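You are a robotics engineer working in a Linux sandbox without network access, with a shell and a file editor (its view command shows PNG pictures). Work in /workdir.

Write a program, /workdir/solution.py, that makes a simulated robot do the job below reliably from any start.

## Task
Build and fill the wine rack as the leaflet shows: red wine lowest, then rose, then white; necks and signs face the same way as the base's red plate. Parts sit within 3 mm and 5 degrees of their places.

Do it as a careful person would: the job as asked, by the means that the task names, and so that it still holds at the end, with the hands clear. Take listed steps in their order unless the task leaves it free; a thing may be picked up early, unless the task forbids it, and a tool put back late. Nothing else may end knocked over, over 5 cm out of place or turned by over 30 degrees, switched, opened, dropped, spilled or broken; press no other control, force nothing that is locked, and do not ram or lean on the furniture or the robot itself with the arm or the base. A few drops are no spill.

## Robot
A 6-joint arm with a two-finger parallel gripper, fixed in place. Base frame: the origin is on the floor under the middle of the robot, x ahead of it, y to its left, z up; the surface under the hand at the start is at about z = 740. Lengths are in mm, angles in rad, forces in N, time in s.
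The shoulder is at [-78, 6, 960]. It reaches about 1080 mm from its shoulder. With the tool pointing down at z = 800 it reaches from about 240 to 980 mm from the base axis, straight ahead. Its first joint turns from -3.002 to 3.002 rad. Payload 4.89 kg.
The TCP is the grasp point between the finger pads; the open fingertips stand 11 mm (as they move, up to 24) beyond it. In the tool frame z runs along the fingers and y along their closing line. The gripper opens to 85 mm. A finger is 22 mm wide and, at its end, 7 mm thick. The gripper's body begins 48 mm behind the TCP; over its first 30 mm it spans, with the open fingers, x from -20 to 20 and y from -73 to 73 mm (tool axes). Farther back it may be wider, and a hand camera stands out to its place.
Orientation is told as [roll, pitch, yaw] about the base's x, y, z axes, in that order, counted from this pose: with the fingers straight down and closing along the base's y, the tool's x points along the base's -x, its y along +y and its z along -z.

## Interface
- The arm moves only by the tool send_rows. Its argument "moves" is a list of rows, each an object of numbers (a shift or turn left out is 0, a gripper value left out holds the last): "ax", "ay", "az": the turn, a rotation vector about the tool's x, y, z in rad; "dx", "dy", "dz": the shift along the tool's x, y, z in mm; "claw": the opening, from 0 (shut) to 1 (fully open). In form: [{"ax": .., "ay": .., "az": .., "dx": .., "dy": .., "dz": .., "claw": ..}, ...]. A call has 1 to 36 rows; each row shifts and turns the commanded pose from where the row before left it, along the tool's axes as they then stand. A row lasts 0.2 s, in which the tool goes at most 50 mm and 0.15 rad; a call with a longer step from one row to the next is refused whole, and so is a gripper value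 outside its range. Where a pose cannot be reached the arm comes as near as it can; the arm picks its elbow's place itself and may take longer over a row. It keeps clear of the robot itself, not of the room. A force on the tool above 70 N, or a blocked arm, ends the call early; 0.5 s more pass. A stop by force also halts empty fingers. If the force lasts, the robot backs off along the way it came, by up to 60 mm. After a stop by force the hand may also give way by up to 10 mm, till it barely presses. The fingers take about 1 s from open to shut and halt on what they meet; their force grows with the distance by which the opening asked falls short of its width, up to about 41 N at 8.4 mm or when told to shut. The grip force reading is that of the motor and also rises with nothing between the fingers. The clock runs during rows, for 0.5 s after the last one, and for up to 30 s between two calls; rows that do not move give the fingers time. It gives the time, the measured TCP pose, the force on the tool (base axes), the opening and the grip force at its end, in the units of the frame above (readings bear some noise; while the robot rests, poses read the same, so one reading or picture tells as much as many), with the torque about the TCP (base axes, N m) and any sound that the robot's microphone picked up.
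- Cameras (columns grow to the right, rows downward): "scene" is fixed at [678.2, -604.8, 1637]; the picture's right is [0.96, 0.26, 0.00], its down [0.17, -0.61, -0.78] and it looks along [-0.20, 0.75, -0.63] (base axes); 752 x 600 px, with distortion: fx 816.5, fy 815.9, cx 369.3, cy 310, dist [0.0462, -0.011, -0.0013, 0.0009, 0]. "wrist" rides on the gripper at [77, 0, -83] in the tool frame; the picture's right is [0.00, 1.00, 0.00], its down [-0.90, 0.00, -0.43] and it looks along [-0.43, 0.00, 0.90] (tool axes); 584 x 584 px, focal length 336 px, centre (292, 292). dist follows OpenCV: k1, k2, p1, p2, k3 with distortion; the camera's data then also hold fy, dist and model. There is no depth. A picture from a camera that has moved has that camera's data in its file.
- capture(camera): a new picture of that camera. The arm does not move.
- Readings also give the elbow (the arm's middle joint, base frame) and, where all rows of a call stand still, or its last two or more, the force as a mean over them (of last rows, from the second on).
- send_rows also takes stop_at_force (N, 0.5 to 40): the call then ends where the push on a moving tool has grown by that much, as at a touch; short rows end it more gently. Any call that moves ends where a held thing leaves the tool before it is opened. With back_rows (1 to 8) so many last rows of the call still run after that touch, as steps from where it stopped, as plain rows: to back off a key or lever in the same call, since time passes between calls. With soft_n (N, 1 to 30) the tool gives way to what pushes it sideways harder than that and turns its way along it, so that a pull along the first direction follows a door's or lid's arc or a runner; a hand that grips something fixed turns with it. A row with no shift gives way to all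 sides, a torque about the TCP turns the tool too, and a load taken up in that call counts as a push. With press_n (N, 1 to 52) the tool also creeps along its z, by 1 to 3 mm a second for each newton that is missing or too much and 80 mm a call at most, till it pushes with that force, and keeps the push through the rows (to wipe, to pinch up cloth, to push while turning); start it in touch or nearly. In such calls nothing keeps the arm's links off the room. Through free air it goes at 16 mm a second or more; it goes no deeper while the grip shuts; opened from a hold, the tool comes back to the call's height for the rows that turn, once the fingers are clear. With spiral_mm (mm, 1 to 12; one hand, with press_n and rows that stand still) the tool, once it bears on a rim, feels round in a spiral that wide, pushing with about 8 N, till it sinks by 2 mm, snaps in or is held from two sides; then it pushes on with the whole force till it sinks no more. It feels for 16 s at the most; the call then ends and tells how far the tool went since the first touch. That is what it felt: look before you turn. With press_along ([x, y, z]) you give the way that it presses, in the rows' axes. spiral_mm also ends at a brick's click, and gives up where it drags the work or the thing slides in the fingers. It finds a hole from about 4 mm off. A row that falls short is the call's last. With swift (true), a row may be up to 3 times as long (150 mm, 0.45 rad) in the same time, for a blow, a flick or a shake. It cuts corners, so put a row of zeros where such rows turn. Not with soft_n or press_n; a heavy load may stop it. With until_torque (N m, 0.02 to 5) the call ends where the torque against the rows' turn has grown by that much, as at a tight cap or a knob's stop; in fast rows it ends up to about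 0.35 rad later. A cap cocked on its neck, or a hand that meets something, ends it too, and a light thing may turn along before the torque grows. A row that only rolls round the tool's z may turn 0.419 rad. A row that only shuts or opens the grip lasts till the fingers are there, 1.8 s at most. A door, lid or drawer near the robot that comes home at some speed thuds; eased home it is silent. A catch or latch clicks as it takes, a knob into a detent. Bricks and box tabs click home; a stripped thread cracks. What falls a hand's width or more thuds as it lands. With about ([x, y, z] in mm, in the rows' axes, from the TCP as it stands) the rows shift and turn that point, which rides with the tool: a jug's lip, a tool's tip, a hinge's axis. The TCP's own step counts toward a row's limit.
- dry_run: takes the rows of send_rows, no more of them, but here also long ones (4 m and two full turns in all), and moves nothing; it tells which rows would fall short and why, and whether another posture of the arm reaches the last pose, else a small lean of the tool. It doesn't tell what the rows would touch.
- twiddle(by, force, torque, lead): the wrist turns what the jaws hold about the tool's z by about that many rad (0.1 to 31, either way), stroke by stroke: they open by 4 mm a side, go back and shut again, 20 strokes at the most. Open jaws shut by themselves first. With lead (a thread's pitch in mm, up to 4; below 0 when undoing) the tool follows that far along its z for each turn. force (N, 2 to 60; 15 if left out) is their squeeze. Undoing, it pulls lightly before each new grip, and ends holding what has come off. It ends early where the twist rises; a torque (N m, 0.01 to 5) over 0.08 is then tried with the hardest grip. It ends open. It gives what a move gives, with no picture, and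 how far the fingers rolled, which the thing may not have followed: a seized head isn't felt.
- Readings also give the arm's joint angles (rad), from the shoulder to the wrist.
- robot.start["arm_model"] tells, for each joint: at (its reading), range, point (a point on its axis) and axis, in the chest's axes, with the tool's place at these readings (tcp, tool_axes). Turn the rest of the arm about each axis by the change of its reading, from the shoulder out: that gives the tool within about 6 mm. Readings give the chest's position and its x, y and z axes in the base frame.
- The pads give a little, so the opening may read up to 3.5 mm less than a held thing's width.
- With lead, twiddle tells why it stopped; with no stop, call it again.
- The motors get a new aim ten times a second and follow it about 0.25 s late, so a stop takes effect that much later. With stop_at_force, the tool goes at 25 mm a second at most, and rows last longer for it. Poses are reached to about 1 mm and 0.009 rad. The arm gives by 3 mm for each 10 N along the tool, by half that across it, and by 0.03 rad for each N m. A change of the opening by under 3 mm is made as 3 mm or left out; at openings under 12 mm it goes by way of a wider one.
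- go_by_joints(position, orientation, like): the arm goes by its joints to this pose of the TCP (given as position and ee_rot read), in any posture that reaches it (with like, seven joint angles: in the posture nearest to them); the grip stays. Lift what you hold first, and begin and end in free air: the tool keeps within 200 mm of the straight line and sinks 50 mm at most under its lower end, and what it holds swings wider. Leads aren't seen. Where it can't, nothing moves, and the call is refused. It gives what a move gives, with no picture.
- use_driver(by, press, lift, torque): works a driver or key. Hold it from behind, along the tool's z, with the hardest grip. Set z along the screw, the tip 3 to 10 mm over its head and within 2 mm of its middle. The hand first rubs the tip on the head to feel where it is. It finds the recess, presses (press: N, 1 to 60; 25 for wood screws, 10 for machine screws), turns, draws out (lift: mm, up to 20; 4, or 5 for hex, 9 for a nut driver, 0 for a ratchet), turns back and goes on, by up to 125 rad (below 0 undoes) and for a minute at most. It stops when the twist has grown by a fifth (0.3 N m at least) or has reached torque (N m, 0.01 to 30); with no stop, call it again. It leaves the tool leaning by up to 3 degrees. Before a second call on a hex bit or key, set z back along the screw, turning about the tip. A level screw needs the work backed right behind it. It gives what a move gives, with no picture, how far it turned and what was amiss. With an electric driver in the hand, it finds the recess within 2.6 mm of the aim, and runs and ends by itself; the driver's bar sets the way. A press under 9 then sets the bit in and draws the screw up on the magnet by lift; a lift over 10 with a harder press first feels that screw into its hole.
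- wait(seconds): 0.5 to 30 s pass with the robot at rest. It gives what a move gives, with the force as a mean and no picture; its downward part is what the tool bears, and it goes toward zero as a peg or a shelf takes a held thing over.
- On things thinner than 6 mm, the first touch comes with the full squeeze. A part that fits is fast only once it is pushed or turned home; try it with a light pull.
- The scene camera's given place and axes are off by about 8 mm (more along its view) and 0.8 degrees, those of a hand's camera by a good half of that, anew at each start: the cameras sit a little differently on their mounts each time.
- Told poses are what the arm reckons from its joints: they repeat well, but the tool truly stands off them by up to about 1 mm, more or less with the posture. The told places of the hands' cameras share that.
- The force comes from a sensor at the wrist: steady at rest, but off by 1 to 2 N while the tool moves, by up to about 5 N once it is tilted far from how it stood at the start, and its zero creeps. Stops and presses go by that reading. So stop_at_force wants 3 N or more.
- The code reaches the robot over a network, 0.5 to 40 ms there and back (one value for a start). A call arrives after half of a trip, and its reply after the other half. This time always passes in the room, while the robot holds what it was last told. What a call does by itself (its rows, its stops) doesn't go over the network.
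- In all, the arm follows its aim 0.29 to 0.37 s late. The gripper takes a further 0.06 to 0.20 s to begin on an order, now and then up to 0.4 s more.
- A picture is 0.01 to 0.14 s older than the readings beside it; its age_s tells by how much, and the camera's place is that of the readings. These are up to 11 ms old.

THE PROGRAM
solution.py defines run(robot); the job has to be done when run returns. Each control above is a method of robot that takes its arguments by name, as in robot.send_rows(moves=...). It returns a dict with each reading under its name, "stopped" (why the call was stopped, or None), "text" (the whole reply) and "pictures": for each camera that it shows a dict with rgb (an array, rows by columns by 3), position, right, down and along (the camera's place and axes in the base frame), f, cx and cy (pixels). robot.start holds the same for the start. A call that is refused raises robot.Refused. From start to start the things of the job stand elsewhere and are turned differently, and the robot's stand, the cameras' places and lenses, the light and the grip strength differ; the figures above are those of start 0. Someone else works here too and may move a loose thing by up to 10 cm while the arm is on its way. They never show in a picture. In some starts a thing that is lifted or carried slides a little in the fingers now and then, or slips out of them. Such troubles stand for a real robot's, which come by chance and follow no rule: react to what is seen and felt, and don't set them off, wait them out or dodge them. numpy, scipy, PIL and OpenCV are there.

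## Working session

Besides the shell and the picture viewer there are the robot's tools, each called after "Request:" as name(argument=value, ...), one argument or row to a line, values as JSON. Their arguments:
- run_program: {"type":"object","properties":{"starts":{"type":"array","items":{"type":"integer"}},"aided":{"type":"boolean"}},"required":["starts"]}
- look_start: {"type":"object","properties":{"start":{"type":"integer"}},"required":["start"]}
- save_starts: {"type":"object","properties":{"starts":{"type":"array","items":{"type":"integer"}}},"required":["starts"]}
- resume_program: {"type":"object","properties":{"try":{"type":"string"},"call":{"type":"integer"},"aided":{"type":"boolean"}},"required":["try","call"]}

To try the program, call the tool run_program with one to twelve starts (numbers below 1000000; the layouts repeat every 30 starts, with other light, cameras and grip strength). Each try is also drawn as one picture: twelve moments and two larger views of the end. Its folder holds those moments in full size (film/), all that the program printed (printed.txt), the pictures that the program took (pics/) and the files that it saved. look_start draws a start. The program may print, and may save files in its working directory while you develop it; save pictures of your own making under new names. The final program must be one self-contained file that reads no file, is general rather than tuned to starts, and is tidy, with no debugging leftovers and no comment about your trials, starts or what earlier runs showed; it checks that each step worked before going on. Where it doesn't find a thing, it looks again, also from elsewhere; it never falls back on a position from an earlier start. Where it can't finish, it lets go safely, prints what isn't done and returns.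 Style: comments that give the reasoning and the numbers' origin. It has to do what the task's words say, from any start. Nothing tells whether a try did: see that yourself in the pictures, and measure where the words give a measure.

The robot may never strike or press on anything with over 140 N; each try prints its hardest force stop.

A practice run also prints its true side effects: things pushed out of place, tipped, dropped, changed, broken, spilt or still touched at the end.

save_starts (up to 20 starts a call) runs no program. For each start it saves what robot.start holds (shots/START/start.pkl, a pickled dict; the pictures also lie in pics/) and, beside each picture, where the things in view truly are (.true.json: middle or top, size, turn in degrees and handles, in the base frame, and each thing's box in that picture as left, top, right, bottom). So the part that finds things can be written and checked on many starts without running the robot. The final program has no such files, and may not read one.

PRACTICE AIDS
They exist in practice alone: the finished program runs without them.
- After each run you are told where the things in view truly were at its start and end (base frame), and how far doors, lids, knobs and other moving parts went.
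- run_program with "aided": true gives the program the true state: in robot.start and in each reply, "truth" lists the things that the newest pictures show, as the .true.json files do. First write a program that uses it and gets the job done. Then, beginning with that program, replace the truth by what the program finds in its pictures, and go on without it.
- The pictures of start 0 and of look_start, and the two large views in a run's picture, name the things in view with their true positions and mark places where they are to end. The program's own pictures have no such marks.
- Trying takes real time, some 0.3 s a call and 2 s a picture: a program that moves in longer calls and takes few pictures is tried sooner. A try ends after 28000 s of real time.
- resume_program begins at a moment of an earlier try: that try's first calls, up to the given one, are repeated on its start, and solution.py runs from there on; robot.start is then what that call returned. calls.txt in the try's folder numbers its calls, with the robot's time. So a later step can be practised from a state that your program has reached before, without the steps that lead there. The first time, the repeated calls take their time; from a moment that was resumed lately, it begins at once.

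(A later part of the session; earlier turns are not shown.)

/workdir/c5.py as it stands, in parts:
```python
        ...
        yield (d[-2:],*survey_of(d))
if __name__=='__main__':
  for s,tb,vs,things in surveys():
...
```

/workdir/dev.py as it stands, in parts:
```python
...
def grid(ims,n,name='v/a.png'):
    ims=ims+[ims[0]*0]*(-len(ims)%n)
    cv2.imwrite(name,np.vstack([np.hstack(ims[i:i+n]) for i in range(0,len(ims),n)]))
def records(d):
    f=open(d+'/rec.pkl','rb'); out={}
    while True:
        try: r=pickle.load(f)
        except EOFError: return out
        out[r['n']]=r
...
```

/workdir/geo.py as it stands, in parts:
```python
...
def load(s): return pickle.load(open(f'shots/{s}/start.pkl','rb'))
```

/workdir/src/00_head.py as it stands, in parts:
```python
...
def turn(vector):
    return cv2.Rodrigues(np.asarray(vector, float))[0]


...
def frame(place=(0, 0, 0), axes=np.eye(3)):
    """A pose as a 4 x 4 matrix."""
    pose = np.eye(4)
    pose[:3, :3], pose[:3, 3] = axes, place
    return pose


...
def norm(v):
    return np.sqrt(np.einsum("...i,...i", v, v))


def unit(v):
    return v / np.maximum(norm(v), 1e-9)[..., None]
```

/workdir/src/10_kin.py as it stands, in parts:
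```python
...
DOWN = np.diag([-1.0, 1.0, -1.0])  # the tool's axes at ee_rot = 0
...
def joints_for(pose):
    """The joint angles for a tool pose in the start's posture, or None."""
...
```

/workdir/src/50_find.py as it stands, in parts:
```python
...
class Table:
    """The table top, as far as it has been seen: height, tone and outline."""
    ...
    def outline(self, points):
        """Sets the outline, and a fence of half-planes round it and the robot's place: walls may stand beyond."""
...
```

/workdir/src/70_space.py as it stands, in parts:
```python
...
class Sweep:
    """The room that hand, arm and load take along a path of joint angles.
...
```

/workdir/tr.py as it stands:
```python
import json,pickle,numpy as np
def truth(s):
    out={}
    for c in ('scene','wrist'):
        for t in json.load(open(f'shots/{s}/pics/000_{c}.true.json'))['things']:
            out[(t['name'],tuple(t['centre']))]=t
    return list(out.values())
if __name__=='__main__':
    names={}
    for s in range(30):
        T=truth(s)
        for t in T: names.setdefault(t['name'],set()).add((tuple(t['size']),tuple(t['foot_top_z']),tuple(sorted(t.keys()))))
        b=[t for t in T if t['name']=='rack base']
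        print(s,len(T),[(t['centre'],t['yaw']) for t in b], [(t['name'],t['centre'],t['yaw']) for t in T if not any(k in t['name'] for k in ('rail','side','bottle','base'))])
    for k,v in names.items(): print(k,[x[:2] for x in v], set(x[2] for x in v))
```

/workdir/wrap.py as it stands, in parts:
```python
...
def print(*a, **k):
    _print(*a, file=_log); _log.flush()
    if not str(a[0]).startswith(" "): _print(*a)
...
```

```bash
cd /workdir && cat src/85_plan.py
```

```text
# ---------------------------------------------------------------- the leaflet

LEVEL_PITCH, RAIL_Z, BOARD_Z, BOTTLE_Z = 78.0, 24.0, 48.0, 72.0  # from the notches' and cradles' depths
BOTTLE_FOOT_Y = 102.0  # measured in the leaflet's drawing from above


def leaflet_steps(base):
    """The kinds of part in their order, each with its place in the base's axes (front is -y).

    Of two like parts the farther goes first, so that the hand need not reach over the other.
    """
    far = 1.0 if base.pose[:3, 0] @ (base.middle - HUB) > 0 else -1.0
    steps = []
    for level, wine in enumerate(WINES):
        z = level * LEVEL_PITCH
        steps += [("oak rail", level_frame(0, RAIL_Y, z + RAIL_Z, 0)),
                  ("dark rail", level_frame(0, -RAIL_Y, z + RAIL_Z, 0))]
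        steps += [(wine, frame((side * CRADLE_X, BOTTLE_FOOT_Y, z + BOTTLE_Z), turn(EX * np.pi / 2)))
                  for side in (far, -far)]
        steps += [("side board", level_frame(side * BOARD_X, 0, z + BOARD_Z, np.pi / 2)) for side in (far, -far)]
    top = len(WINES) * LEVEL_PITCH + RAIL_Z
    return steps + [("black sign", level_frame(0, RAIL_Y, top, 0)), ("red sign", level_frame(0, -RAIL_Y, top, 0))]


# ---------------------------------------------------------------- grasps

BACK = 85.0  # the empty hand comes in from this far along its fingers
LEAVE = 45.0  # and draws back this far after letting go
HOVER = 34.0  # a part is measured this high over its place; the deepest joint overlaps by 20 mm
# The tool's pose in the part's axes as the hand comes in, and once the pads have squared the part.
Grasp = collections.namedtuple("Grasp", "cost pose held opening width")


def pinch(cost, centre, axes, opening, width, roll=0.0):
    """A grasp with the pads' working middle, 12 mm beyond the TCP, at this point."""
    rolled = turn(EX * roll) @ axes
    return Grasp(cost, frame(centre - 12 * rolled[:, 2], rolled), frame(centre - 12 * axes[:, 2], axes), opening, width)


def bar_grasps(thing):
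    """Across the thickness, from above, with the camera toward -x: it sees about 95 mm along a held bar."""
    if "sign" in thing.kind:  # a sign has no notch on top, so its end must show
        places = [(-30, 0), (-48, 1), (-66, 3), (48, 6)][:3]
    elif thing.kind == "side board":
        places = [(0, 0), (-25, 1), (12, 1)]
    else:  # a rail is full height only between its cradles and beside its notches
        places = [(0, 0), (-70, 4)]
    # Beyond the reach of the upright hand it leans over the bar, which then tips into the pads.
    styles = [(10, 29, 0, 0), (4, 23, 0, 2.5)] + [
        (7, (THICK + 24 * np.sin(roll)) / np.cos(roll) + 9, side * roll, 4 + 10 * roll)
        for roll in np.radians([12, 22, 32, 40]) for side in (-1, 1)]
    for (x, extra), lean, (deep, opening, roll, odd) in itertools.product(
            places, np.radians([0, 15, -15, 30, -30, 45, -45]), styles):
        if roll == 0 or abs(lean) < 0.3:
            grasp = pinch(extra + odd + 4 * abs(lean), np.array([x, 0, thing.high[2] - deep]),
                          turn(EY * lean) @ DOWN, opening, THICK, roll)
            yield grasp
            if "sign" in thing.kind:
                yield grasp._replace(pose=HALF_TURN @ grasp.pose, held=HALF_TURN @ grasp.held)


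def body_grasps():
    """Across a bottle's body near its centre of weight, at an angle to its axis.

    The steeper the angle, the higher the grasp must be for the palm to pass the shoulder.
    The camera is on the side where the bottle slants away from it.
    """
    for angle, z, cost in [(90, 80, 0), (76, 84, 0.2), (62, 88, 0.4), (53, 96, 1.2), (45, 100, 2), (104, 76, 0.5), (118, 72, 1)]:
        for side in (0, 1):
            if angle <= 90 if side == 0 else angle >= 90:
                axes = turn(-EY * np.radians(angle)) @ DOWN @ turn(EZ * np.pi * side)
                yield pinch(cost, z * EZ + 9 * axes[:, 2], axes, 74, 2 * BOTTLE_R)


def cap_grasps():
    """Only to move a standing bottle, whose weight then hangs below the pads."""
    for angle in np.radians([0, 15, 30, 45]):
        yield pinch(3 * angle, 166 * EZ, turn(-EY * angle) @ DOWN, 50, 2 * CAP_R)


def cleat_grasps():
    """On a cleat of the base, with the fingertips 3 mm over its plate."""
    for y, lean in itertools.product((0, 25, -25), np.radians([0, 20, -20])):
        for axes in (turn(EZ * yaw) @ turn(EY * lean) @ DOWN for yaw in (np.pi / 2, -np.pi / 2)):
            yield pinch(abs(y) / 25 + 4 * abs(lean), np.array([BOARD_X, y, PLATE + 15 + 10 * abs(lean)]), axes, 30, THICK)


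def grasps(thing):
    found = body_grasps() if thing.is_bottle else cleat_grasps() if thing.kind == "base" else bar_grasps(thing)
    return sorted(found, key=lambda grasp: grasp.cost)


def alike(thing):
    """The turns about its own z that leave a part as it was."""
    if thing.is_bottle:
        return [frame(axes=turn(EZ * angle)) for angle in np.radians(np.arange(0, 360, 12))]
    return [np.eye(4)] if "sign" in thing.kind else [np.eye(4), HALF_TURN]


def backed(tool, by):
    return shifted(tool, -by * tool[:3, 2])


def release_opening(width):
    return width + 11


# ---------------------------------------------------------------- choosing the next move

# A stretch of a move: its cost, the loose things in its way, and the room that it needs.
Leg = collections.namedtuple("Leg", "cost blockers sweep")
NO_LEG = Leg(np.inf, [], None)
# A part's move to a goal pose; `place` is set if that is in the rack.
Move = collections.namedtuple("Move", "cost part grasp goal place legs", defaults=(None,) * 4 + ((),))
NO_MOVE = Move(np.inf)
DETOUR = 9.0  # the cost of an extra move, on the scale on which a 15 degree lean costs 1


class Planner(Scout):
    """Chooses what to move next, by which grasp, and where to."""

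    def __init__(self, robot):
        super().__init__(robot)
        self.shunned = []  # tool poses that were tried and failed
        self.in_reach = {}  # parts that the full rack leaves within reach, with the pose checked

    @property
    def fixed(self):
        return self.rack + [t for t in self.things if t.kind == "leaflet"]

    @property
    def loose(self):
        fixed = self.fixed
        return [t for t in self.things if t not in fixed]

    def leg(self, tool, back, opening, part, fixed, loose, margin=0.0):
        """The cost of coming to a tool pose along the fingers and leaving it upward, or the reverse."""
        if tool[2, 2] > 0.02 or any(gap(tool, other) < (8, 0) and gap(tool, other)[1] < 0.1 for other in self.shunned):
            return NO_LEG
        along = straight(tool, -back * tool[:3, 2])
        up = along and straight(tool, HOVER * EZ)
        if not up:
            return NO_LEG
        path = along + up[1:]
        sweep = Sweep(path, opening)
        room = sweep.to_room(self.table)
        for thing in fixed:
            room = room if room < margin or thing is part else min(room, sweep.to(thing))
        if room < margin:
            return NO_LEG
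        rooms = {thing: sweep.to(thing) for thing in loose if thing is not part}
        blockers = [thing for thing in rooms if rooms[thing] < 0]
        room = min([room] + [r for r in rooms.values() if r >= 0])
        return Leg(max(0, 9 - room) / 3 + max(map(strain, path)) + DETOUR * len(blockers), blockers, sweep)

    def best_put(self, part, goal, held, width, fixed, loose):
        """The best leg to set a part at the goal, and the turn of the part that it takes."""
        best = (NO_LEG, None)
        for spin in alike(part):
            tool = goal @ spin @ held
            level = 4 * abs(tool[2, 1])  # a level grip lets go evenly
            if level < best[0].cost:
                leg = self.leg(tool, LEAVE, release_opening(width), part, fixed, loose)
                if leg.cost + level < best[0].cost:
                    best = (leg._replace(cost=leg.cost + level), spin)
        return best

    def best_pick(self, part, grasp, fixed, loose, margin=0.0):
        """The best leg to take a part by a grasp, and that grasp as turned for it."""
        best = (NO_LEG, None)
        for spin in alike(part):
            tool = part.pose @ spin @ grasp.pose
            level = 4 * abs(tool[2, 1]) * part.is_bottle
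            if level < best[0].cost:
                leg = self.leg(tool, BACK, grasp.opening, part, fixed, loose, margin)
                if leg.cost + level < best[0].cost:
                    best = (leg._replace(cost=leg.cost + level), grasp._replace(pose=spin @ grasp.pose, held=spin @ grasp.held))
        return best

    def best_move(self, parts, goal, options, picks=None):
        """The cheapest move of one of the parts to the goal; `picks` keeps results for further goals."""
        best, fixed, loose, picks = NO_MOVE, self.fixed, self.loose, {} if picks is None else picks
        for (k, grasp), part in itertools.product(enumerate(options), parts):
            bias = grasp.cost + (2.0 if part in self.in_reach else 0.0)  # use up first what the rack would shut off
            if bias >= best.cost:
                continue
            if (k, part) not in picks:
                picks[k, part] = self.best_pick(part, grasp, fixed, loose)
            pick, turned = picks[k, part]
            if bias + pick.cost < best.cost:
                put, _ = self.best_put(part, goal, grasp.held, grasp.width, fixed, loose)
                there = [t for t in loose if t is not part and t.distance(apply(goal, load_points(part.kind))).min() < 3]
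                cost = bias + pick.cost + put.cost + DETOUR * len(there)
                if cost < best.cost:
                    best = Move(cost, part, turned, goal, None, (pick, put._replace(blockers=put.blockers + there)))
        return best

    def can_take(self, part, options, rack, margin=5.0):
        """Whether a part can be taken at all with the rack built so far."""
        fixed = rack + [t for t in self.things if t.kind == "leaflet"]
        return any(self.leg(part.pose @ spin @ grasp.pose, BACK, grasp.opening, part, fixed, [], margin).cost < 4
                   for grasp in options for spin in alike(part)[::2 if part.is_bottle else 1])

    def rack_after(self, steps):
        return self.rack + [Thing(kind, self.base.pose @ place) for kind, place in steps]

    def free_spots(self, part, lying):
        """Poses on the table for a part, the roomiest and handiest first."""
        low, cell = self.table.hull.min(0), 10.0
        grid = np.dstack(np.meshgrid(*[np.arange(a, b, cell) for a, b in zip(low, self.table.hull.max(0))], indexing="ij"))
        points = np.dstack([grid, np.full(grid.shape[:2], self.table.z + 15)])
        inside = np.array([self.table.inside(p) for p in grid.reshape(-1, 2)]).reshape(grid.shape[:2])
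        clear = np.min([inside - (40 if lying else 10)] + [t.distance(points) - (45 if t is self.base else 0)
                                                          for t in self.things if t is not part], 0)
        rest = frame((-BOTTLE_LENGTH / 2, 0, BOTTLE_R), turn(EY * np.pi / 2)) if lying else np.eye(4)
        yaws = [0.0] if part.is_bottle and not lying else np.radians(np.arange(0, 360 if lying or "sign" in part.kind else 180, 30))
        centres = grid[::3, ::3].reshape(-1, 2)
        reach = norm(centres - HUB[:2])
        scored = []
        for yaw in yaws:
            pose = level_frame(0, 0, self.table.z, yaw) @ rest
            cells = np.round((centres[:, None] + apply(pose, load_points(part.kind))[:, :2] - low) / cell).astype(int)
            room = clear[tuple(np.clip(cells, 0, np.array(clear.shape) - 1).transpose(2, 0, 1))].min(1)
            score = np.where((room > 24) & (reach > 380) & (reach < 900), np.minimum(room, 90) - 0.15 * np.abs(reach - 620), -np.inf)
            for _ in range(12 if len(yaws) > 1 else 40):
                k = score.argmax()
                if score[k] > -np.inf:
                    scored.append((score[k], shifted(pose, [*centres[k], 0])))
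                    score[norm(centres - centres[k]) < 65] = -np.inf
        return [pose for _, pose in sorted(scored, key=lambda item: -item[0])]

    def move_aside(self, part, options, good, lying=False):
        """A move of the part to a free spot of which `good` approves."""
        best, picks, tried = NO_MOVE, {}, 0
        for spot in self.free_spots(part, lying):
            move = self.best_move([part], spot, options, picks)
            if all(pick.cost == np.inf for pick, _ in picks.values()):
                break
            if move.cost < best.cost - 1 and good(Thing(part.kind, spot)):
                best = move
            tried += best.cost < np.inf
            if tried > 12 or (tried and not best.legs[1].blockers):
                break
        return best

    def stow(self, part, steps, sweeps=()):
        """A move of the part to where it is out of these sweeps' way and stays within reach."""
        full = self.rack_after(steps)
        handy = [grasp for grasp in grasps(part) if grasp.cost < 2.5]

        def good(thing):
            return all(sweep.to(thing) > 10 for sweep in sweeps) and self.can_take(thing, handy, full, 10)

        by_cap = part.is_bottle and part.upright
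        return self.move_aside(part, list(cap_grasps()) if by_cap else grasps(part), good, part.is_bottle and not by_cap)

    def bottle_detour(self, parts, goal, steps):
        """A standing bottle may not allow the grasp that its place needs: lay it down, or stand it elsewhere."""
        fixed, loose, options = self.fixed, self.loose, grasps(parts[0])
        finals = sorted(((grasp.cost + self.best_put(parts[0], goal, grasp.held, grasp.width, fixed, loose)[0].cost, grasp)
                         for grasp in options), key=lambda item: item[0])
        if finals[0][0] == np.inf:
            return NO_MOVE
        handy = [grasp for cost, grasp in finals if cost < finals[0][0] + 3]
        moves = [NO_MOVE]
        for part in [t for t in parts if t.upright]:
            others = [t for t in loose if t is not part]

            def takes(thing, among):
                return any(self.best_pick(thing, grasp, fixed + others, [], 3)[0].cost < 3 for grasp in among)

            laid = self.move_aside(part, options, lambda thing: takes(thing, handy), lying=True)
            moves.append(laid._replace(cost=laid.cost + DETOUR + finals[0][0]))
            if laid.cost > DETOUR:
                stood = self.move_aside(part, list(cap_grasps()), lambda thing: takes(thing, options))
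                moves.append(stood._replace(cost=stood.cost + 2 * DETOUR + finals[0][0]))
        return min(moves, key=lambda move: move.cost)

    def base_move(self, steps):
        """The shortest drag of the base that brings all its places within reach; None if they are."""
        base, loose = self.base, self.loose
        upper = [(Thing(kind, np.eye(4)), place) for kind, place in steps[-8:] if kind not in WINES]
        leaflet = [t for t in self.things if t.kind == "leaflet"]

        def serves(pose):
            return all(any(grasp.cost + self.best_put(part, pose @ place, grasp.held, grasp.width, leaflet, [])[0].cost < 5
                           for grasp in grasps(part) if grasp.cost < 4) for part, place in upper[::-1])

        if serves(base.pose):
            return None
        best = NO_MOVE
        for angle in bearing(base.middle) + np.pi + np.radians([0, 20, -20, 40, -40, 60, -60]):
            way = np.array([np.cos(angle), np.sin(angle), 0])
            far = next((d for d in range(25, 351, 25) if serves(shifted(base.pose, d * way))), None)
            if far is None or min(map(self.table.inside, base.corners() + far * way)) < 20:
                continue
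            track = Track(np.vstack([apply(base.pose, load_points("base")) + d * way for d in range(25, far + 1, 25)]))
            if any(track.to(t) < 0 for t in leaflet):
                continue
            blockers = [t for t in loose if track.to(t) < 0]
            goal = shifted(base.pose, far * way)
            for grasp in grasps(base):
                if far / 50 + DETOUR * len(blockers) + grasp.cost >= best.cost:
                    break
                pick, turned = self.best_pick(base, grasp, leaflet, loose)
                put = self.leg(goal @ turned.held, LEAVE, grasp.opening, base, leaflet, loose) if turned else NO_LEG
                cost = far / 50 + DETOUR * len(blockers) + grasp.cost + pick.cost + put.cost
                if cost < best.cost:
                    best = Move(cost, base, turned, goal, None, (pick, put, Leg(0, blockers, track)))
        return best

    def endangered(self, steps):
        """A later part that the next step would put out of reach, if there is one."""
        for part in self.loose:
            if part in self.in_reach and gap(self.in_reach[part], part.pose)[0] < 5:
                continue
            self.in_reach.pop(part, None)
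            options = (list(cap_grasps()) if part.is_bottle and part.upright else []) + grasps(part)
            last = max([k for k, step in enumerate(steps) if step[0] == part.kind], default=0)
            if self.can_take(part, options, self.rack_after(steps[:last])):
                self.in_reach[part] = part.pose
            elif (part.kind != steps[0][0] and not self.can_take(part, options, self.rack_after(steps[:1]))
                  and self.can_take(part, options, self.rack, 0)):
                yield part

    def next_move(self, steps):
        """The next move toward the first of these steps, which may be one that only prepares it."""
        kind, place = steps[0]
        move = None if self.built else self.base_move(steps)
        if move is None or move.cost == np.inf:
            early = (self.stow(part, steps) for part in list(self.endangered(steps)))
            move = next((move for move in early if move.cost < np.inf), None)
        if move is None:
            goal = self.base.pose @ place
            parts = [t for t in self.loose if t.kind == kind]
            parts = [t for t in parts if self.base.distance(t.middle * [1, 1, 0] + self.base.middle * EZ) < 10] or parts
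            move = self.best_move(parts, goal, grasps(parts[0]))._replace(place=place)
            if parts[0].is_bottle and move.cost > DETOUR + 2:
                move = min(move, self.bottle_detour(parts, goal, steps), key=lambda move: move.cost)
        sweeps = []
        for _ in range(4):
            blockers = [thing for leg in move.legs for thing in leg.blockers]
            if not blockers:
                return move
            sweeps += [leg.sweep for leg in move.legs]
            move = self.stow(blockers[0], steps, sweeps)
        return NO_MOVE


class Track:
    """The room that the base needs as it is dragged, with 10 mm to spare."""

    def __init__(self, points):
        self.points = points

    def to(self, thing):
        return thing.distance(self.points).min() - 10
```

```bash
cd /workdir && cat src/90_job.py wrap.py dev.py lg.sh mk.sh
```

```text
# ---------------------------------------------------------------- doing the job

IN_HAND = np.array([3, 0.7, 2, 0.004, 0.04, 0.004])  # a part can slide and turn along the pads, hardly across
TRIES = 14  # moves and setbacks allowed for one step of the leaflet


class GiveUp(Exception):
    """The job cannot be finished."""


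class Builder(Planner):
    """Carries out the planner's moves and checks each stage."""

    def holds(self, width):
        return -4.5 < self.arm.opening - width < 2  # the pads give by up to 3.5 mm

    def pick(self, part, grasp):
        """Looks from above, then from close by, feels its way in and lifts the part."""
        near = joints_for(backed(part.pose @ grasp.pose, BACK))
        inward = unit((HUB - part.middle) * [1, 1, 0])
        views = self.view_of(part.middle, 70 * inward + (self.table.z + 380 - part.middle[2]) * EZ, near)
        self.confirm(part, views)
        self.inspect(views)
        if not self.travel(backed(part.pose @ grasp.pose, BACK), grasp.opening):
            self.shunned.append(part.pose @ grasp.pose)
            raise Setback(f"no way to the {part.kind}")
        self.confirm(part, views + [self.look()])
        tool = part.pose @ grasp.pose
        self.arm.line(backed(tool, BACK - 25))
        met = self.arm.feel(tool)
        if not met:
            self.arm.grip(0)
        print("   gripped", met, self.arm.opening, self.arm.reading["grasp_force"], self.arm.force, np.round(gap(tool, self.arm.pose), 3))  #DEV
        if met or not self.holds(grasp.width):
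            self.arm.grip(grasp.opening)
            self.arm.line(backed(tool, BACK), pace=0.3)
            self.shunned.append(tool)
            raise Setback(f"the grip on the {part.kind} failed", part.middle)
        if part is not self.base:
            self.things.remove(part)
            self.load = (part, inverse(grasp.held))
            self.arm.line(shifted(self.arm.pose, HOVER * EZ), pace=0.2)
            print("   lifted", self.arm.opening, self.arm.force, self.arm.reading["ft_torque"])  #DEV

    def measure_grip(self, view):
        """Fits the held part in a picture."""
        part, axes = self.load[0], view.tool[:3, :3]
        expected = Thing(part.kind, part.pose)
        refine([[part]], [view], [], IN_HAND, axes, widths=(4, 2.5, 1.5, 1))
        share, count = support(part, [view], [])
        if share < 0.75:
            first, part.pose = part.pose, expected.pose
            snap([part], [view], [], {0: 14, 2: 12, 4: 0.12}, axes)
            refine([[part]], [view], [], IN_HAND, axes)
            print("   snap", share, support(part, [view], []))  #DEV
            if support(part, [view], [])[0] < share:
                part.pose = first
        print("   in hand", round(share, 2), count, np.round(axes.T @ (part.middle - expected.middle), 2), np.round(axes.T @ turn_of(part.pose[:3, :3] @ expected.pose[:3, :3].T), 3))  #DEV
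        self.load = (part, inverse(view.tool) @ part.pose)

    def put(self, goal, place, width):
        """Sets the held part down at a goal pose, which for a place in the rack follows the base."""
        part = self.load[0]
        leg, spin = self.best_put(part, goal, inverse(self.load[1]), width, self.fixed, self.loose)
        if spin is None or leg.blockers:
            raise Setback(f"no room to set the {part.kind} down")

        def tool(height):
            target = goal if place is None else self.base.pose @ place
            return shifted(target @ spin @ inverse(self.load[1]), height * EZ)

        if not self.travel(tool(HOVER)):
            self.shunned.append(tool(0))
            raise Setback(f"no way to set the {part.kind} down")
        for _ in range(3):
            view = self.look()
            self.measure_grip(view)
            if place is not None:
                self.confirm(self.base, [view])
            print("   off", np.round(tool(HOVER)[:3, 3] - self.arm.pose[:3, 3], 2), round(gap(tool(HOVER), self.arm.pose)[1], 4))  #DEV
            self.arm.line(tool(26), pace=0.2)
            stopped = self.arm.feel(tool(-4), 2.0, 8)
            high = self.arm.pose[2, 3] - tool(0)[2, 3]
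            print("   down", bool(stopped), np.round(self.arm.pose[:3, 3] - tool(0)[:3, 3], 2), self.arm.force, self.arm.reading["ft_torque"])  #DEV
            if high < 3.5:
                break
            self.arm.line(tool(HOVER), pace=0.2)
        else:
            raise Setback(f"the {part.kind} does not go home")
        self.arm.grip(release_opening(width))
        part.pose = tool(0) @ self.load[1]
        self.load = None
        self.things.append(part)
        self.arm.line(backed(self.arm.pose, LEAVE), pace=0.3)
        views = self.view_of(part.middle, 260 * EZ)
        if place is None:
            self.confirm(part, views)
            return
        self.built[part] = place @ spin
        self.confirm(self.base, views)
        nominal = Thing(part.kind, part.pose)
        found = self.locate([part], views, IN_PLACE)
        axes = self.base.pose[:3, :3]
        print("   sits", found, np.round(axes.T @ (part.middle - nominal.middle), 2), np.round(axes.T @ turn_of(part.pose[:3, :3] @ nominal.pose[:3, :3].T), 3))  #DEV
        part.pose = nominal.pose

    def drag(self, goal, grasp):
        """Slides the base over the table by its cleat."""
        self.arm.line(shifted(self.arm.pose, (goal[:3, 3] - self.base.pose[:3, 3]) * [1, 1, 0]), pace=0.15)
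        self.base.pose = goal
        self.arm.grip(grasp.opening)
        self.arm.line(backed(self.arm.pose, LEAVE), pace=0.3)
        self.confirm(self.base, self.view_of(self.base.middle, 330 * EZ))

    def advance(self, steps):
        """Makes one move toward the first of these steps."""
        for thing in [t for t in self.things if t is self.base or t.kind == steps[0][0]]:
            self.ensure_faced(thing)
        move = self.next_move(steps)
        if move.cost == np.inf:
            raise GiveUp(f"there is no way to set the {steps[0][0]} in its place")
        print(" ==", len(self.built), move.part.kind, move.place is not None, "t", round(self.arm.reading["clock"]), "cost", round(move.cost, 2), round(move.grasp.cost, 2))  #DEV
        self.pick(move.part, move.grasp)
        if move.part is self.base:
            self.drag(move.goal, move.grasp)
        else:
            self.put(move.goal, move.place, move.grasp.width)

    def recover(self, setback):
        place = setback.args[1] if len(setback.args) > 1 else None
        if self.load:
            self.arm.grip(0)
            if self.arm.opening > 8:
                raise GiveUp("setback with load")
            place, self.load = self.arm.pose[:3, 3], None
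        if place is not None:
            self.arm.line(backed(self.arm.pose, 20))
            self.search(place)
            if self.missing():
                raise GiveUp(f"not found: {self.missing()}")

    def build(self):
        self.take_stock()
        if self.missing():
            raise GiveUp(f"not found: {self.missing()}")
        self.ensure_faced(self.base)
        steps = leaflet_steps(self.base)
        for done in range(len(steps)):
            for _ in range(TRIES):
                try:
                    self.advance(steps[done:])
                except Setback as setback:
                    print(setback.args[0], len(self.built), self.arm.pose[:3, 3].round(), self.arm.opening)
                    self.recover(setback)
                if len(self.built) > done:
                    break
            else:
                raise GiveUp(f"the {steps[done][0]} could not be set in its place")


def run(robot):
    builder = Builder(robot)
    try:
        builder.build()
    except GiveUp as reason:
        print(f"Not done: {reason}")


# ---- DEV wrapper
import pickle as _pk, time as _tm, traceback as _tb
np.set_printoptions(precision=3, suppress=True, linewidth=200, legacy="1.25")
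_run, _print, _B = run, print, Builder
_log, _cur = open("log.txt", "w"), {}
def print(*a, **k):
    _print(*a, file=_log); _log.flush()
    if not str(a[0]).startswith(" "): _print(*a)
class Builder(_B):
    def __init__(self, robot):
        super().__init__(robot); _cur["b"] = self
def _state():
    b = _cur.get("b")
    if b is None: return None
    return dict(things=[(t.kind, t.pose.copy(), b.built.get(t), t.faced) for t in b.things], load=b.load and (b.load[0].kind, b.load[1].copy()),
                lens=(b.lens.offset.copy(), b.lens.doubt), hull=b.table.hull, tone=b.table.tone)
class _R:
    def __init__(self, r): self.r, self.start, self.Refused, self.n, self.f = r, r.start, r.Refused, 0, open("rec.pkl", "wb"); self.last = r.start
    def __getattr__(self, name):
        def call(**k):
            st = _state(); out = getattr(self.r, name)(**k); self.n += 1
            rec = dict(n=self.n, name=name, state=st)
            if name == "capture":
                p = dict(out["pictures"][k["camera"]]); p["rgb"] = cv2.imencode(".png", np.ascontiguousarray(p["rgb"]))[1]
                rec.update(picture=p, opening=self.last["gripper_width"]); _print("  #", self.n, file=_log)
            else:
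                self.last = out; rec.update(args=k, reading={a: b for a, b in out.items() if a != "pictures"})
                if out["stopped"]: _print("  #", self.n, "stopped:", out["stopped"], file=_log)
            _pk.dump(rec, self.f); self.f.flush()
            return out
        return call
def run(robot):
    t0 = _tm.time()
    try: _run(_R(robot))
    except Exception: print("CRASH " + _tb.format_exc()[-700:])
    print("real s", round(_tm.time() - t0), "cpu", round(_tm.process_time()))
import pickle,glob,time,sys
exec(''.join(open(f).read() for f in sorted(glob.glob('/workdir/src/*.py'))))
np.set_printoptions(precision=3,suppress=True,linewidth=200,legacy="1.25")
from tr import truth
NAMES={'rack base':'base','dark neck rail':'dark rail','oak bottle rail':'oak rail','pale side board':'side board','red wine quarter bottle':'red wine','rose wine quarter bottle':'rose wine','white wine quarter bottle':'white wine','price sign':'red sign'}
def true_things(s):
    return [Thing(NAMES[t['name']],level_frame(*t['centre'][:2],740,np.radians(t['yaw']))) for t in truth(s%30)]
def survey_views(d):
    lens=Lens(); return lens,[View(c,r['gripper_width'],lens) for c,r in pickle.load(open(d+'/shots.pkl','rb'))]
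def draw(v,things,scale=2,others=None,mask=True,gain=1.3):
    im=cv2.resize(np.clip(v.rgb[:,:,::-1]*gain,0,255).astype('u1'),None,fx=scale,fy=scale,interpolation=cv2.INTER_CUBIC)
    for t in things:
        P,D=t.outline(v.eye,3/v.f)
        if not len(P): continue
        ok=v.sees(P,[o for o in (others or things) if o is not t],0)&~t.hides(v.eye,P+unit(v.eye-P)*1.5,-.3)
        for p in (v.pixels(P[ok])+.5)*scale-.5: cv2.circle(im,(int(p[0]*16),int(p[1]*16)),10,(255,255,0),-1,cv2.LINE_AA,4)
    if mask:
        cs,_=cv2.findContours(cv2.resize(v.free,None,fx=scale,fy=scale,interpolation=cv2.INTER_NEAREST),cv2.RETR_LIST,cv2.CHAIN_APPROX_NONE); cv2.drawContours(im,cs,-1,(0,0,255),1)
    return im
def grid(ims,n,name='v/a.png'):
    ims=ims+[ims[0]*0]*(-len(ims)%n)
    cv2.imwrite(name,np.vstack([np.hstack(ims[i:i+n]) for i in range(0,len(ims),n)]))
def records(d):
    f=open(d+'/rec.pkl','rb'); out={}
    while True:
        try: r=pickle.load(f)
        except EOFError: return out
        out[r['n']]=r
def restore(r):
    """things, load thing, view for a capture record"""
    st=r['state']; lens=Lens(); lens.offset,lens.doubt=st['lens']
    p=dict(r['picture']); p['rgb']=cv2.imdecode(p['rgb'],1); v=View(p,r['opening'],lens)
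    things=[Thing(k,P) for k,P,b,f in st['things']]
    held=st['load'] and Thing(st['load'][0],v.tool@st['load'][1])
    return things,held,v
def show(d,ns,n=3,scale=1,**k):
    R=records(d); ims=[]
    for i in ns:
        things,held,v=restore(R[i]); im=draw(v,things+([held] if held else []),scale,**k); cv2.putText(im,str(i),(5,25),0,.8,(255,255,255),2); ims.append(im)
    grid(ims,n)
def survey_of(d,first=True):
    """views of the first survey, table"""
    R=records(d); caps=[n for n in R if R[n]['name']=='capture']; lens=Lens(); vs=[]
    for n in caps:
        if R[n]['state']['things']: st=R[n]['state']; break
        p=dict(R[n]['picture']); p['rgb']=cv2.imdecode(p['rgb'],1); vs.append(View(p,R[n]['opening'],lens))
    lens.offset,lens.doubt=st['lens']; T=Table(740.)
    for v in vs: v.mask_hand(); T.learn(v)
    return T,vs,[Thing(k,P) for k,P,b,f in st['things']]
#!/bin/sh
# condensed log: lg.sh dir [pattern]
grep -v '^  # [0-9]*$' $1/log.txt | grep -v 'the force on the tool changed' | grep -E "${2:-.}" | cut -c1-190
cd /workdir; cat src/*.py wrap.py $1 > solution.py; python -m pyflakes solution.py 2>/dev/null; python -c "import ast;ast.parse(open('solution.py').read())"
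```

```bash
cd /workdir && ls runs | tail -16; ls runs/012_start2 runs/012_start2/film runs/012_start2/pics | head -60; cat runs/012_start2/log.txt | tail; cat runs/012_start2/calls.txt | tail -5
```

```text
010_start89
011_start30
011_start31
011_start34
012_start11
012_start14
012_start15
012_start17
012_start18
012_start2
012_start3
012_start5
012_start6
012_start7
012_start8
012_start9
runs/012_start2:
calls.txt
film
film.png
log.txt
pics
printed.txt
rec.pkl
solution.py

runs/012_start2/film:
00_0s.png
01_5s.png
02_5s.png
03_10s.png
04_16s.png
05_16s.png
06_23s.png
07_23s.png
08_29s.png
09_37s.png
10_37s.png
11_41s.png

runs/012_start2/pics:
000_scene.json
000_scene.png
000_wrist.json
000_wrist.png
002_wrist.json
002_wrist.png
005_wrist.json
005_wrist.png
007_wrist.json
007_wrist.png
010_wrist.json
010_wrist.png
012_wrist.json
012_wrist.png
015_wrist.json
015_wrist.png
017_wrist.json
017_wrist.png
020_wrist.json
020_wrist.png
022_wrist.json
022_wrist.png
025_wrist.json
025_wrist.png
027_wrist.json
027_wrist.png
030_wrist.json
030_wrist.png
    if not self.travel(pose, None if self.load else MAX_OPENING, floors):
           ~~~~~~~~~~~^^^^^^^^^^^^^^^^^^^^^^^^^^^^^^^^^^^^^^^^^^^^^^^^^^
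  File "solution.py", line 1207, in travel
    self.arm.follow(legs, opening, 0.8 if self.load else 1.0)
    ~~~~~~~~~~~~~~~^^^^^^^^^^^^^^^^^^^^^^^^^^^^^^^^^^^^^^^^^^
  File "solution.py", line 987, in follow
    raise Setback(f"the arm was stopped: {stopped}")
<run_path>.Setback: the arm was stopped: stopped in row 18: the force on the tool passed its limit at 94 N (the readings are from after the stop); the commanded pose is now the measured one

real s 26 cpu 2
21 31.7 s send_rows
22 31.8 s capture
23 36.5 s send_rows
24 36.5 s capture
25 41.1 s send_rows
```

```bash
cd /workdir && cat > d1.py <<'E'
from dev import *
for s in (2,5,6,9,11,17):
    d=f'runs/012_start{s}'; R=records(d); last=R[max(R)]
    st=last['state']; T=Table(740.); T.outline(st['hull'])
    rd=last['reading']; print(s,max(R),rd['stopped'],np.round(rd['position']),np.round(rd['ee_rot'],2),np.round(rd['joint angles'],2),np.round(rd['elbow']),rd['contact_force'])
    print('  hull',cv2.approxPolyDP(st['hull'],15,True)[:,0].round().tolist())
    prev=[R[n] for n in R if n<max(R) and 'reading' in R[n]][-1]['reading']
    print('  prev',np.round(prev['position']),np.round(prev['joint angles'],2), len(last['args']['moves']))
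E
python d1.py
```

```text
2 25 stopped in row 18: the force on the tool passed its limit at 94 N (the readings are from after the stop); the commanded pose is now the measured one [-159.  718. 1308.] [ 0.02 -0.29  1.95] [ 1.66  0.58  0.    0.46  1.32  1.47 -0.28] [  34.  232. 1315.] [1.9, -3.8, 2.4]
  hull [[1272.0, 308.0], [600.0, 990.0], [274.0, 1142.0], [-144.0, 725.0], [-38.0, 576.0], [740.0, -205.0], [783.0, -186.0]]
  prev [  56.  815. 1191.] [ 1.4   0.69  0.    0.6   1.53  1.53 -0.18] 20
5 21 stopped in row 16: the force on the tool passed its limit at 96 N (the readings are from after the stop); the commanded pose is now the measured one [-173.  772. 1236.] [ 0.03 -0.27  1.91] [ 1.67  0.7   0.    0.46  1.41  1.48 -0.23] [  26.  272. 1285.] [4.4, -7.1, -0.7]
  hull [[1230.0, 345.0], [527.0, 1054.0], [204.0, 1137.0], [-199.0, 741.0], [708.0, -165.0]]
  prev [  56.  816. 1189.] [ 1.4   0.69  0.    0.59  1.53  1.53 -0.17] 16
6 23 stopped in row 15: the force on the tool passed its limit at 128 N (the readings are from after the stop); the commanded pose is now the measured one [ -81.  662. 1278.] [ 0.   -0.   -2.06] [ 1.58  0.56  0.    0.47  1.03  1.57 -2.65] [  51.  228. 1319.] [1.2, -2.4, 1.1]
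  hull [[1420.0, 386.0], [951.0, 854.0], [455.0, 1223.0], [430.0, 1222.0], [-25.0, 780.0], [888.0, -140.0]]
  prev [  99.  728. 1167.] [ 1.33  0.59  0.    0.74  1.33  1.57 -2.62] 18
9 39 stopped in row 16: the force on the tool passed its limit at 286 N (the readings are from after the stop); the commanded pose is now the measured one [-159.  710. 1312.] [ 0.   -0.26  1.87] [ 1.67  0.6   0.    0.4   1.25  1.52 -0.2 ] [  29.  239. 1310.] [-0.5, 0.4, -0.5]
  hull [[1263.0, 310.0], [803.0, 804.0], [364.0, 1212.0], [-160.0, 713.0], [755.0, -206.0]]
  prev [  56.  816. 1189.] [ 1.4   0.7   0.    0.58  1.52  1.52 -0.17] 19
11 11 stopped in row 16: the force on the tool passed its limit at 113 N (the readings are from after the stop); the commanded pose is now the measured one [-173.  765. 1251.] [ 0.   -0.24  1.87] [ 1.68  0.74  0.    0.32  1.31  1.53 -0.18] [  20.  286. 1272.] [-0.4, -0.7, 1.2]
  hull [[1017.0, 174.0], [1061.0, 508.0], [868.0, 737.0], [341.0, 1245.0], [316.0, 1253.0], [-196.0, 746.0], [548.0, -10.0], [737.0, -144.0]]
  prev [  56.  816. 1190.] [ 1.4   0.7   0.    0.58  1.52  1.52 -0.18] 17
17 23 stopped in row 16: the force on the tool passed its limit at 144 N (the readings are from after the stop); the commanded pose is now the measured one [-173.  765. 1251.] [ 0.   -0.24  1.87] [ 1.68  0.75  0.    0.3   1.3   1.52 -0.18] [  20.  288. 1270.] [-0.4, 0.9, -0.9]
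  hull [[1238.0, 341.0], [1107.0, 496.0], [333.0, 1263.0], [-190.0, 753.0], [712.0, -173.0]]
  prev [  56.  816. 1190.] [ 1.4   0.7   0.    0.58  1.52  1.53 -0.17] 17
```

```bash
cd /workdir && python -c "
import cv2,numpy as np
a=[cv2.imread(f'runs/012_start{s}/film/'+sorted(__import__('os').listdir(f'runs/012_start{s}/film'))[-1]) for s in (2,6,9,17)]
print([x.shape for x in a])
cv2.imwrite('v/a.png',np.vstack([np.hstack(a[:2]),np.hstack(a[2:])]))"
```

```text
[(400, 640, 3), (400, 640, 3), (400, 640, 3), (400, 640, 3)]
```

View /workdir/v/a.png

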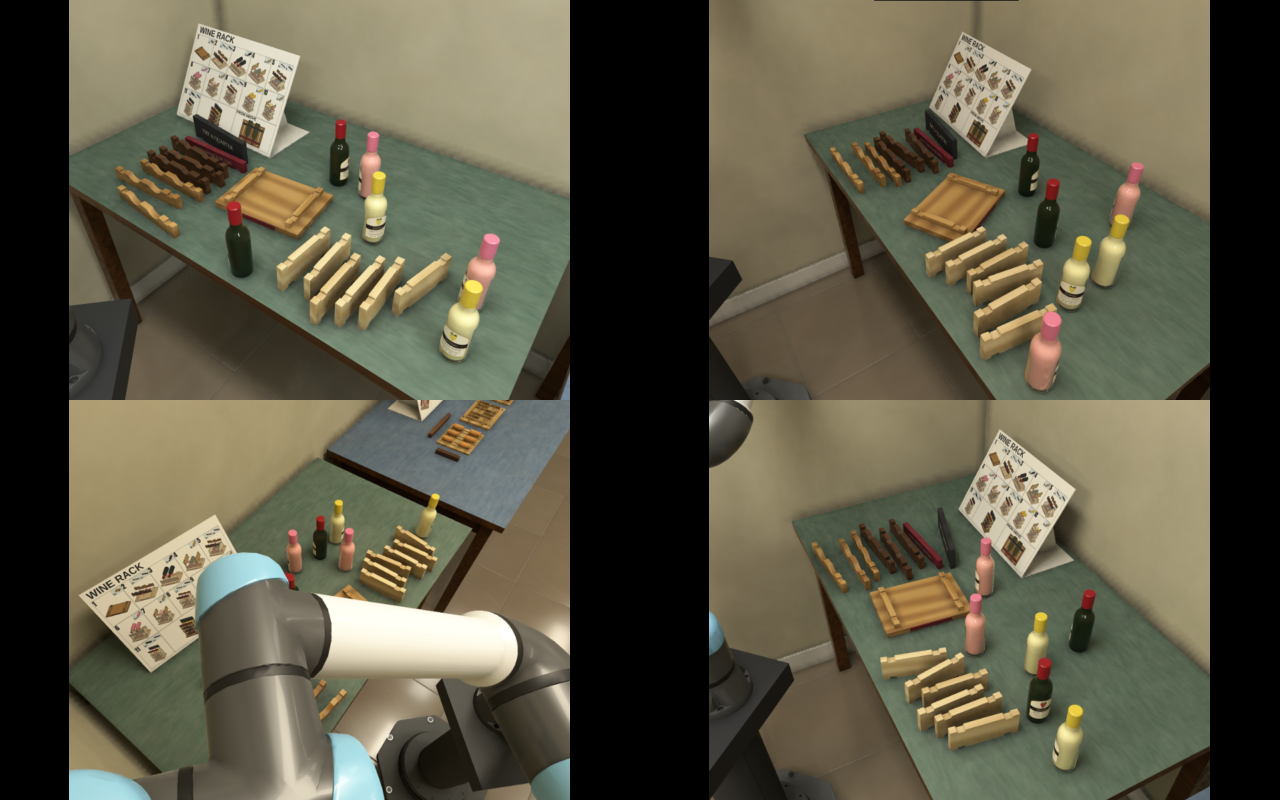

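```bash
cd /workdir && cat > d1.py <<'E'
from dev import *
def pose_of(rd): return frame(rd["position"], Rotation.from_euler("xyz", rd["ee_rot"]).as_matrix() @ DOWN)
def rows_of(R,n):
    prev=[R[k] for k in R if k<n and 'reading' in R[k]]
    if not prev: return []
    P=pose_of(prev[-1]['reading']); out=[]
    for m in R[n]['args']['moves']:
        P=P@frame([m['dx'],m['dy'],m['dz']],turn([m['ax'],m['ay'],m['az']])); out.append(P)
    return out
def edges(hull):
    rect=cv2.minAreaRect(hull); c=cv2.boxPoints(rect); E=[]
    for a,b in zip(c,np.roll(c,-1,0)):
        n=unit((b-a)[::-1]*[1,-1]); n*=np.sign(n@(a-c.mean(0))); E.append((n,n@a))
    return rect,E
if __name__=='__main__':
  for s in (2,5,6,9,11,17):
    d=f'runs/012_start{s}'; R=records(d); last=R[max(R)]
    hull=last['state']['hull']
    # left edge: hull side with normal nearest to 135deg
    c=cv2.approxPolyDP(hull,10,True)[:,0]; best=None
    for a,b in zip(c,np.roll(c,-1,0)):
        n=unit((b-a)[::-1]*[1,-1]); n*=np.sign(n@(a-c.mean(0)))
        sc=n@unit(np.array([-1,1.]))*(norm(b-a)>300)
        if best is None or sc>best[0]: best=(sc,n,n@a,norm(b-a))
    _,n,o,L=best; print(s,'left edge',np.degrees(np.arctan2(n[1],n[0])).round(1),o.round(),L.round(), last['reading']['stopped'][:18])
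    out=[]
    for P in rows_of(R,max(R)):
        q=joints_for(P)
        if q is None: out.append(None); continue
        sw=Sweep([q],85); out.append((int((sw.hand[0,:,:2]@n-o).max()),int((sw.balls[0,:,:2]@n-o+sw.balls[0,:,3]).max()),int((sw.balls[0,:,:2]@n-o+sw.balls[0,:,3]).argmax()),round(q[2],2)))
    print('  ',out[8:])
    import json; print('  scene cam',json.load(open(d+'/pics/000_scene.json')).get('position'))
E
python d1.py
```

```text
2 left edge 134.9 615.0 590.0 stopped in row 18:
   [(-59, -84, 44, 0.31), (-64, -88, 44, 0.29), (-56, -81, 44, 0.37), (-40, -65, 44, 0.46), (-5, -30, 44, 0.37), (18, -6, 44, 0.46), (52, 27, 44, 0.3), (78, 53, 44, 0.31), (101, 76, 44, 0.34), (103, 78, 44, 0.51), (103, 78, 44, 0.59), (103, 78, 44, 0.59)]
  scene cam [420.1, -516.5, 1522.3]
5 left edge 134.5 668.0 565.0 stopped in row 16:
   [(-30, -55, 44, 0.46), (-18, -43, 44, 0.41), (4, -20, 44, 0.29), (28, 4, 44, 0.31), (51, 27, 44, 0.34), (53, 29, 44, 0.51), (53, 29, 44, 0.59), (53, 29, 44, 0.59)]
  scene cam [-347.6, 366.5, 1662.6]
6 left edge 132.8 605.0 440.0 stopped in row 15:
   [(-67, -101, 37, 0.35), (-60, -94, 37, 0.41), (-45, -79, 37, 0.5), (-12, -46, 37, 0.39), (11, -22, 37, 0.45), (33, 0, 37, 0.51), (55, 21, 37, 0.54), (57, 23, 37, 0.67), (57, 23, 37, 0.74), (57, 23, 37, 0.74)]
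  scene cam [792.8, -395.6, 1478.4]
9 left edge 135.4 615.0 469.0 stopped in row 16:
   [(-40, -66, 44, 0.48), (-43, -68, 44, 0.47), (-32, -57, 44, 0.44), (-8, -34, 44, 0.37), (16, -9, 44, 0.45), (49, 24, 44, 0.31), (75, 50, 44, 0.31), (98, 73, 44, 0.34), (101, 76, 44, 0.51), (101, 76, 44, 0.59), (101, 76, 44, 0.59)]
  scene cam [-130.8, 535.9, 1753.3]
11 left edge 135.5 663.0 590.0 stopped in row 16:
   [(-52, -78, 44, 0.35), (-45, -70, 44, 0.4), (-29, -55, 44, 0.46), (4, -21, 44, 0.29), (28, 2, 44, 0.31), (50, 25, 44, 0.34), (52, 27, 44, 0.51), (52, 27, 44, 0.59), (52, 27, 44, 0.59)]
  scene cam [-254.5, 461.5, 1643.2]
17 left edge 135.4 664.0 606.0 stopped in row 16:
   [(-53, -78, 44, 0.35), (-46, -71, 44, 0.4), (-30, -56, 44, 0.46), (3, -22, 44, 0.29), (27, 1, 44, 0.31), (49, 24, 44, 0.34), (51, 26, 44, 0.51), (51, 26, 44, 0.59), (51, 26, 44, 0.59)]
  scene cam [827.3, -572.8, 1803.6]
```

```bash
cd /workdir && cat > d2.py <<'E'
from dev import *
import json
ims=[]
for s in (2,6,17,11):
    d=f'runs/012_start{s}'; R=records(d); hull=R[max(R)]['state']['hull']
    c=json.load(open(d+'/pics/000_scene.json')); im=cv2.imread(d+'/pics/000_scene.png')
    A=np.array([c['right'],c['down'],c['along']]); 
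    K=np.array([[c['f'],0,c['cx']],[0,c.get('fy',c['f']),c['cy']],[0,0,1]]); dist=np.array(c.get('dist',[0]*5),float)
    def px(P): return cv2.projectPoints((np.array(P,float)-c['position'])@A.T,np.zeros(3),np.zeros(3),K,dist)[0][:,0]
    n=unit(np.array([-1,1.])); o=(hull@n).max(); t=np.array([1,1.])/2**.5
    im=np.clip(im*1.4,0,255).astype('u1')
    for off,col in ((0,(0,0,255)),(50,(0,255,0)),(100,(255,0,0))):
        P=[np.r_[(o+off)*n+u*t,0] for u in np.linspace(-100,700,30)]
        cv2.polylines(im,[px(P).round().astype('i4')],False,col,1)
    cv2.polylines(im,[px(np.c_[hull,np.full(len(hull),740)]).round().astype('i4')],True,(0,255,255),1)
    ims.append(cv2.resize(im,(752,600)))
grid(ims,2)
E
python d2.py
```

```text
(no output)
```

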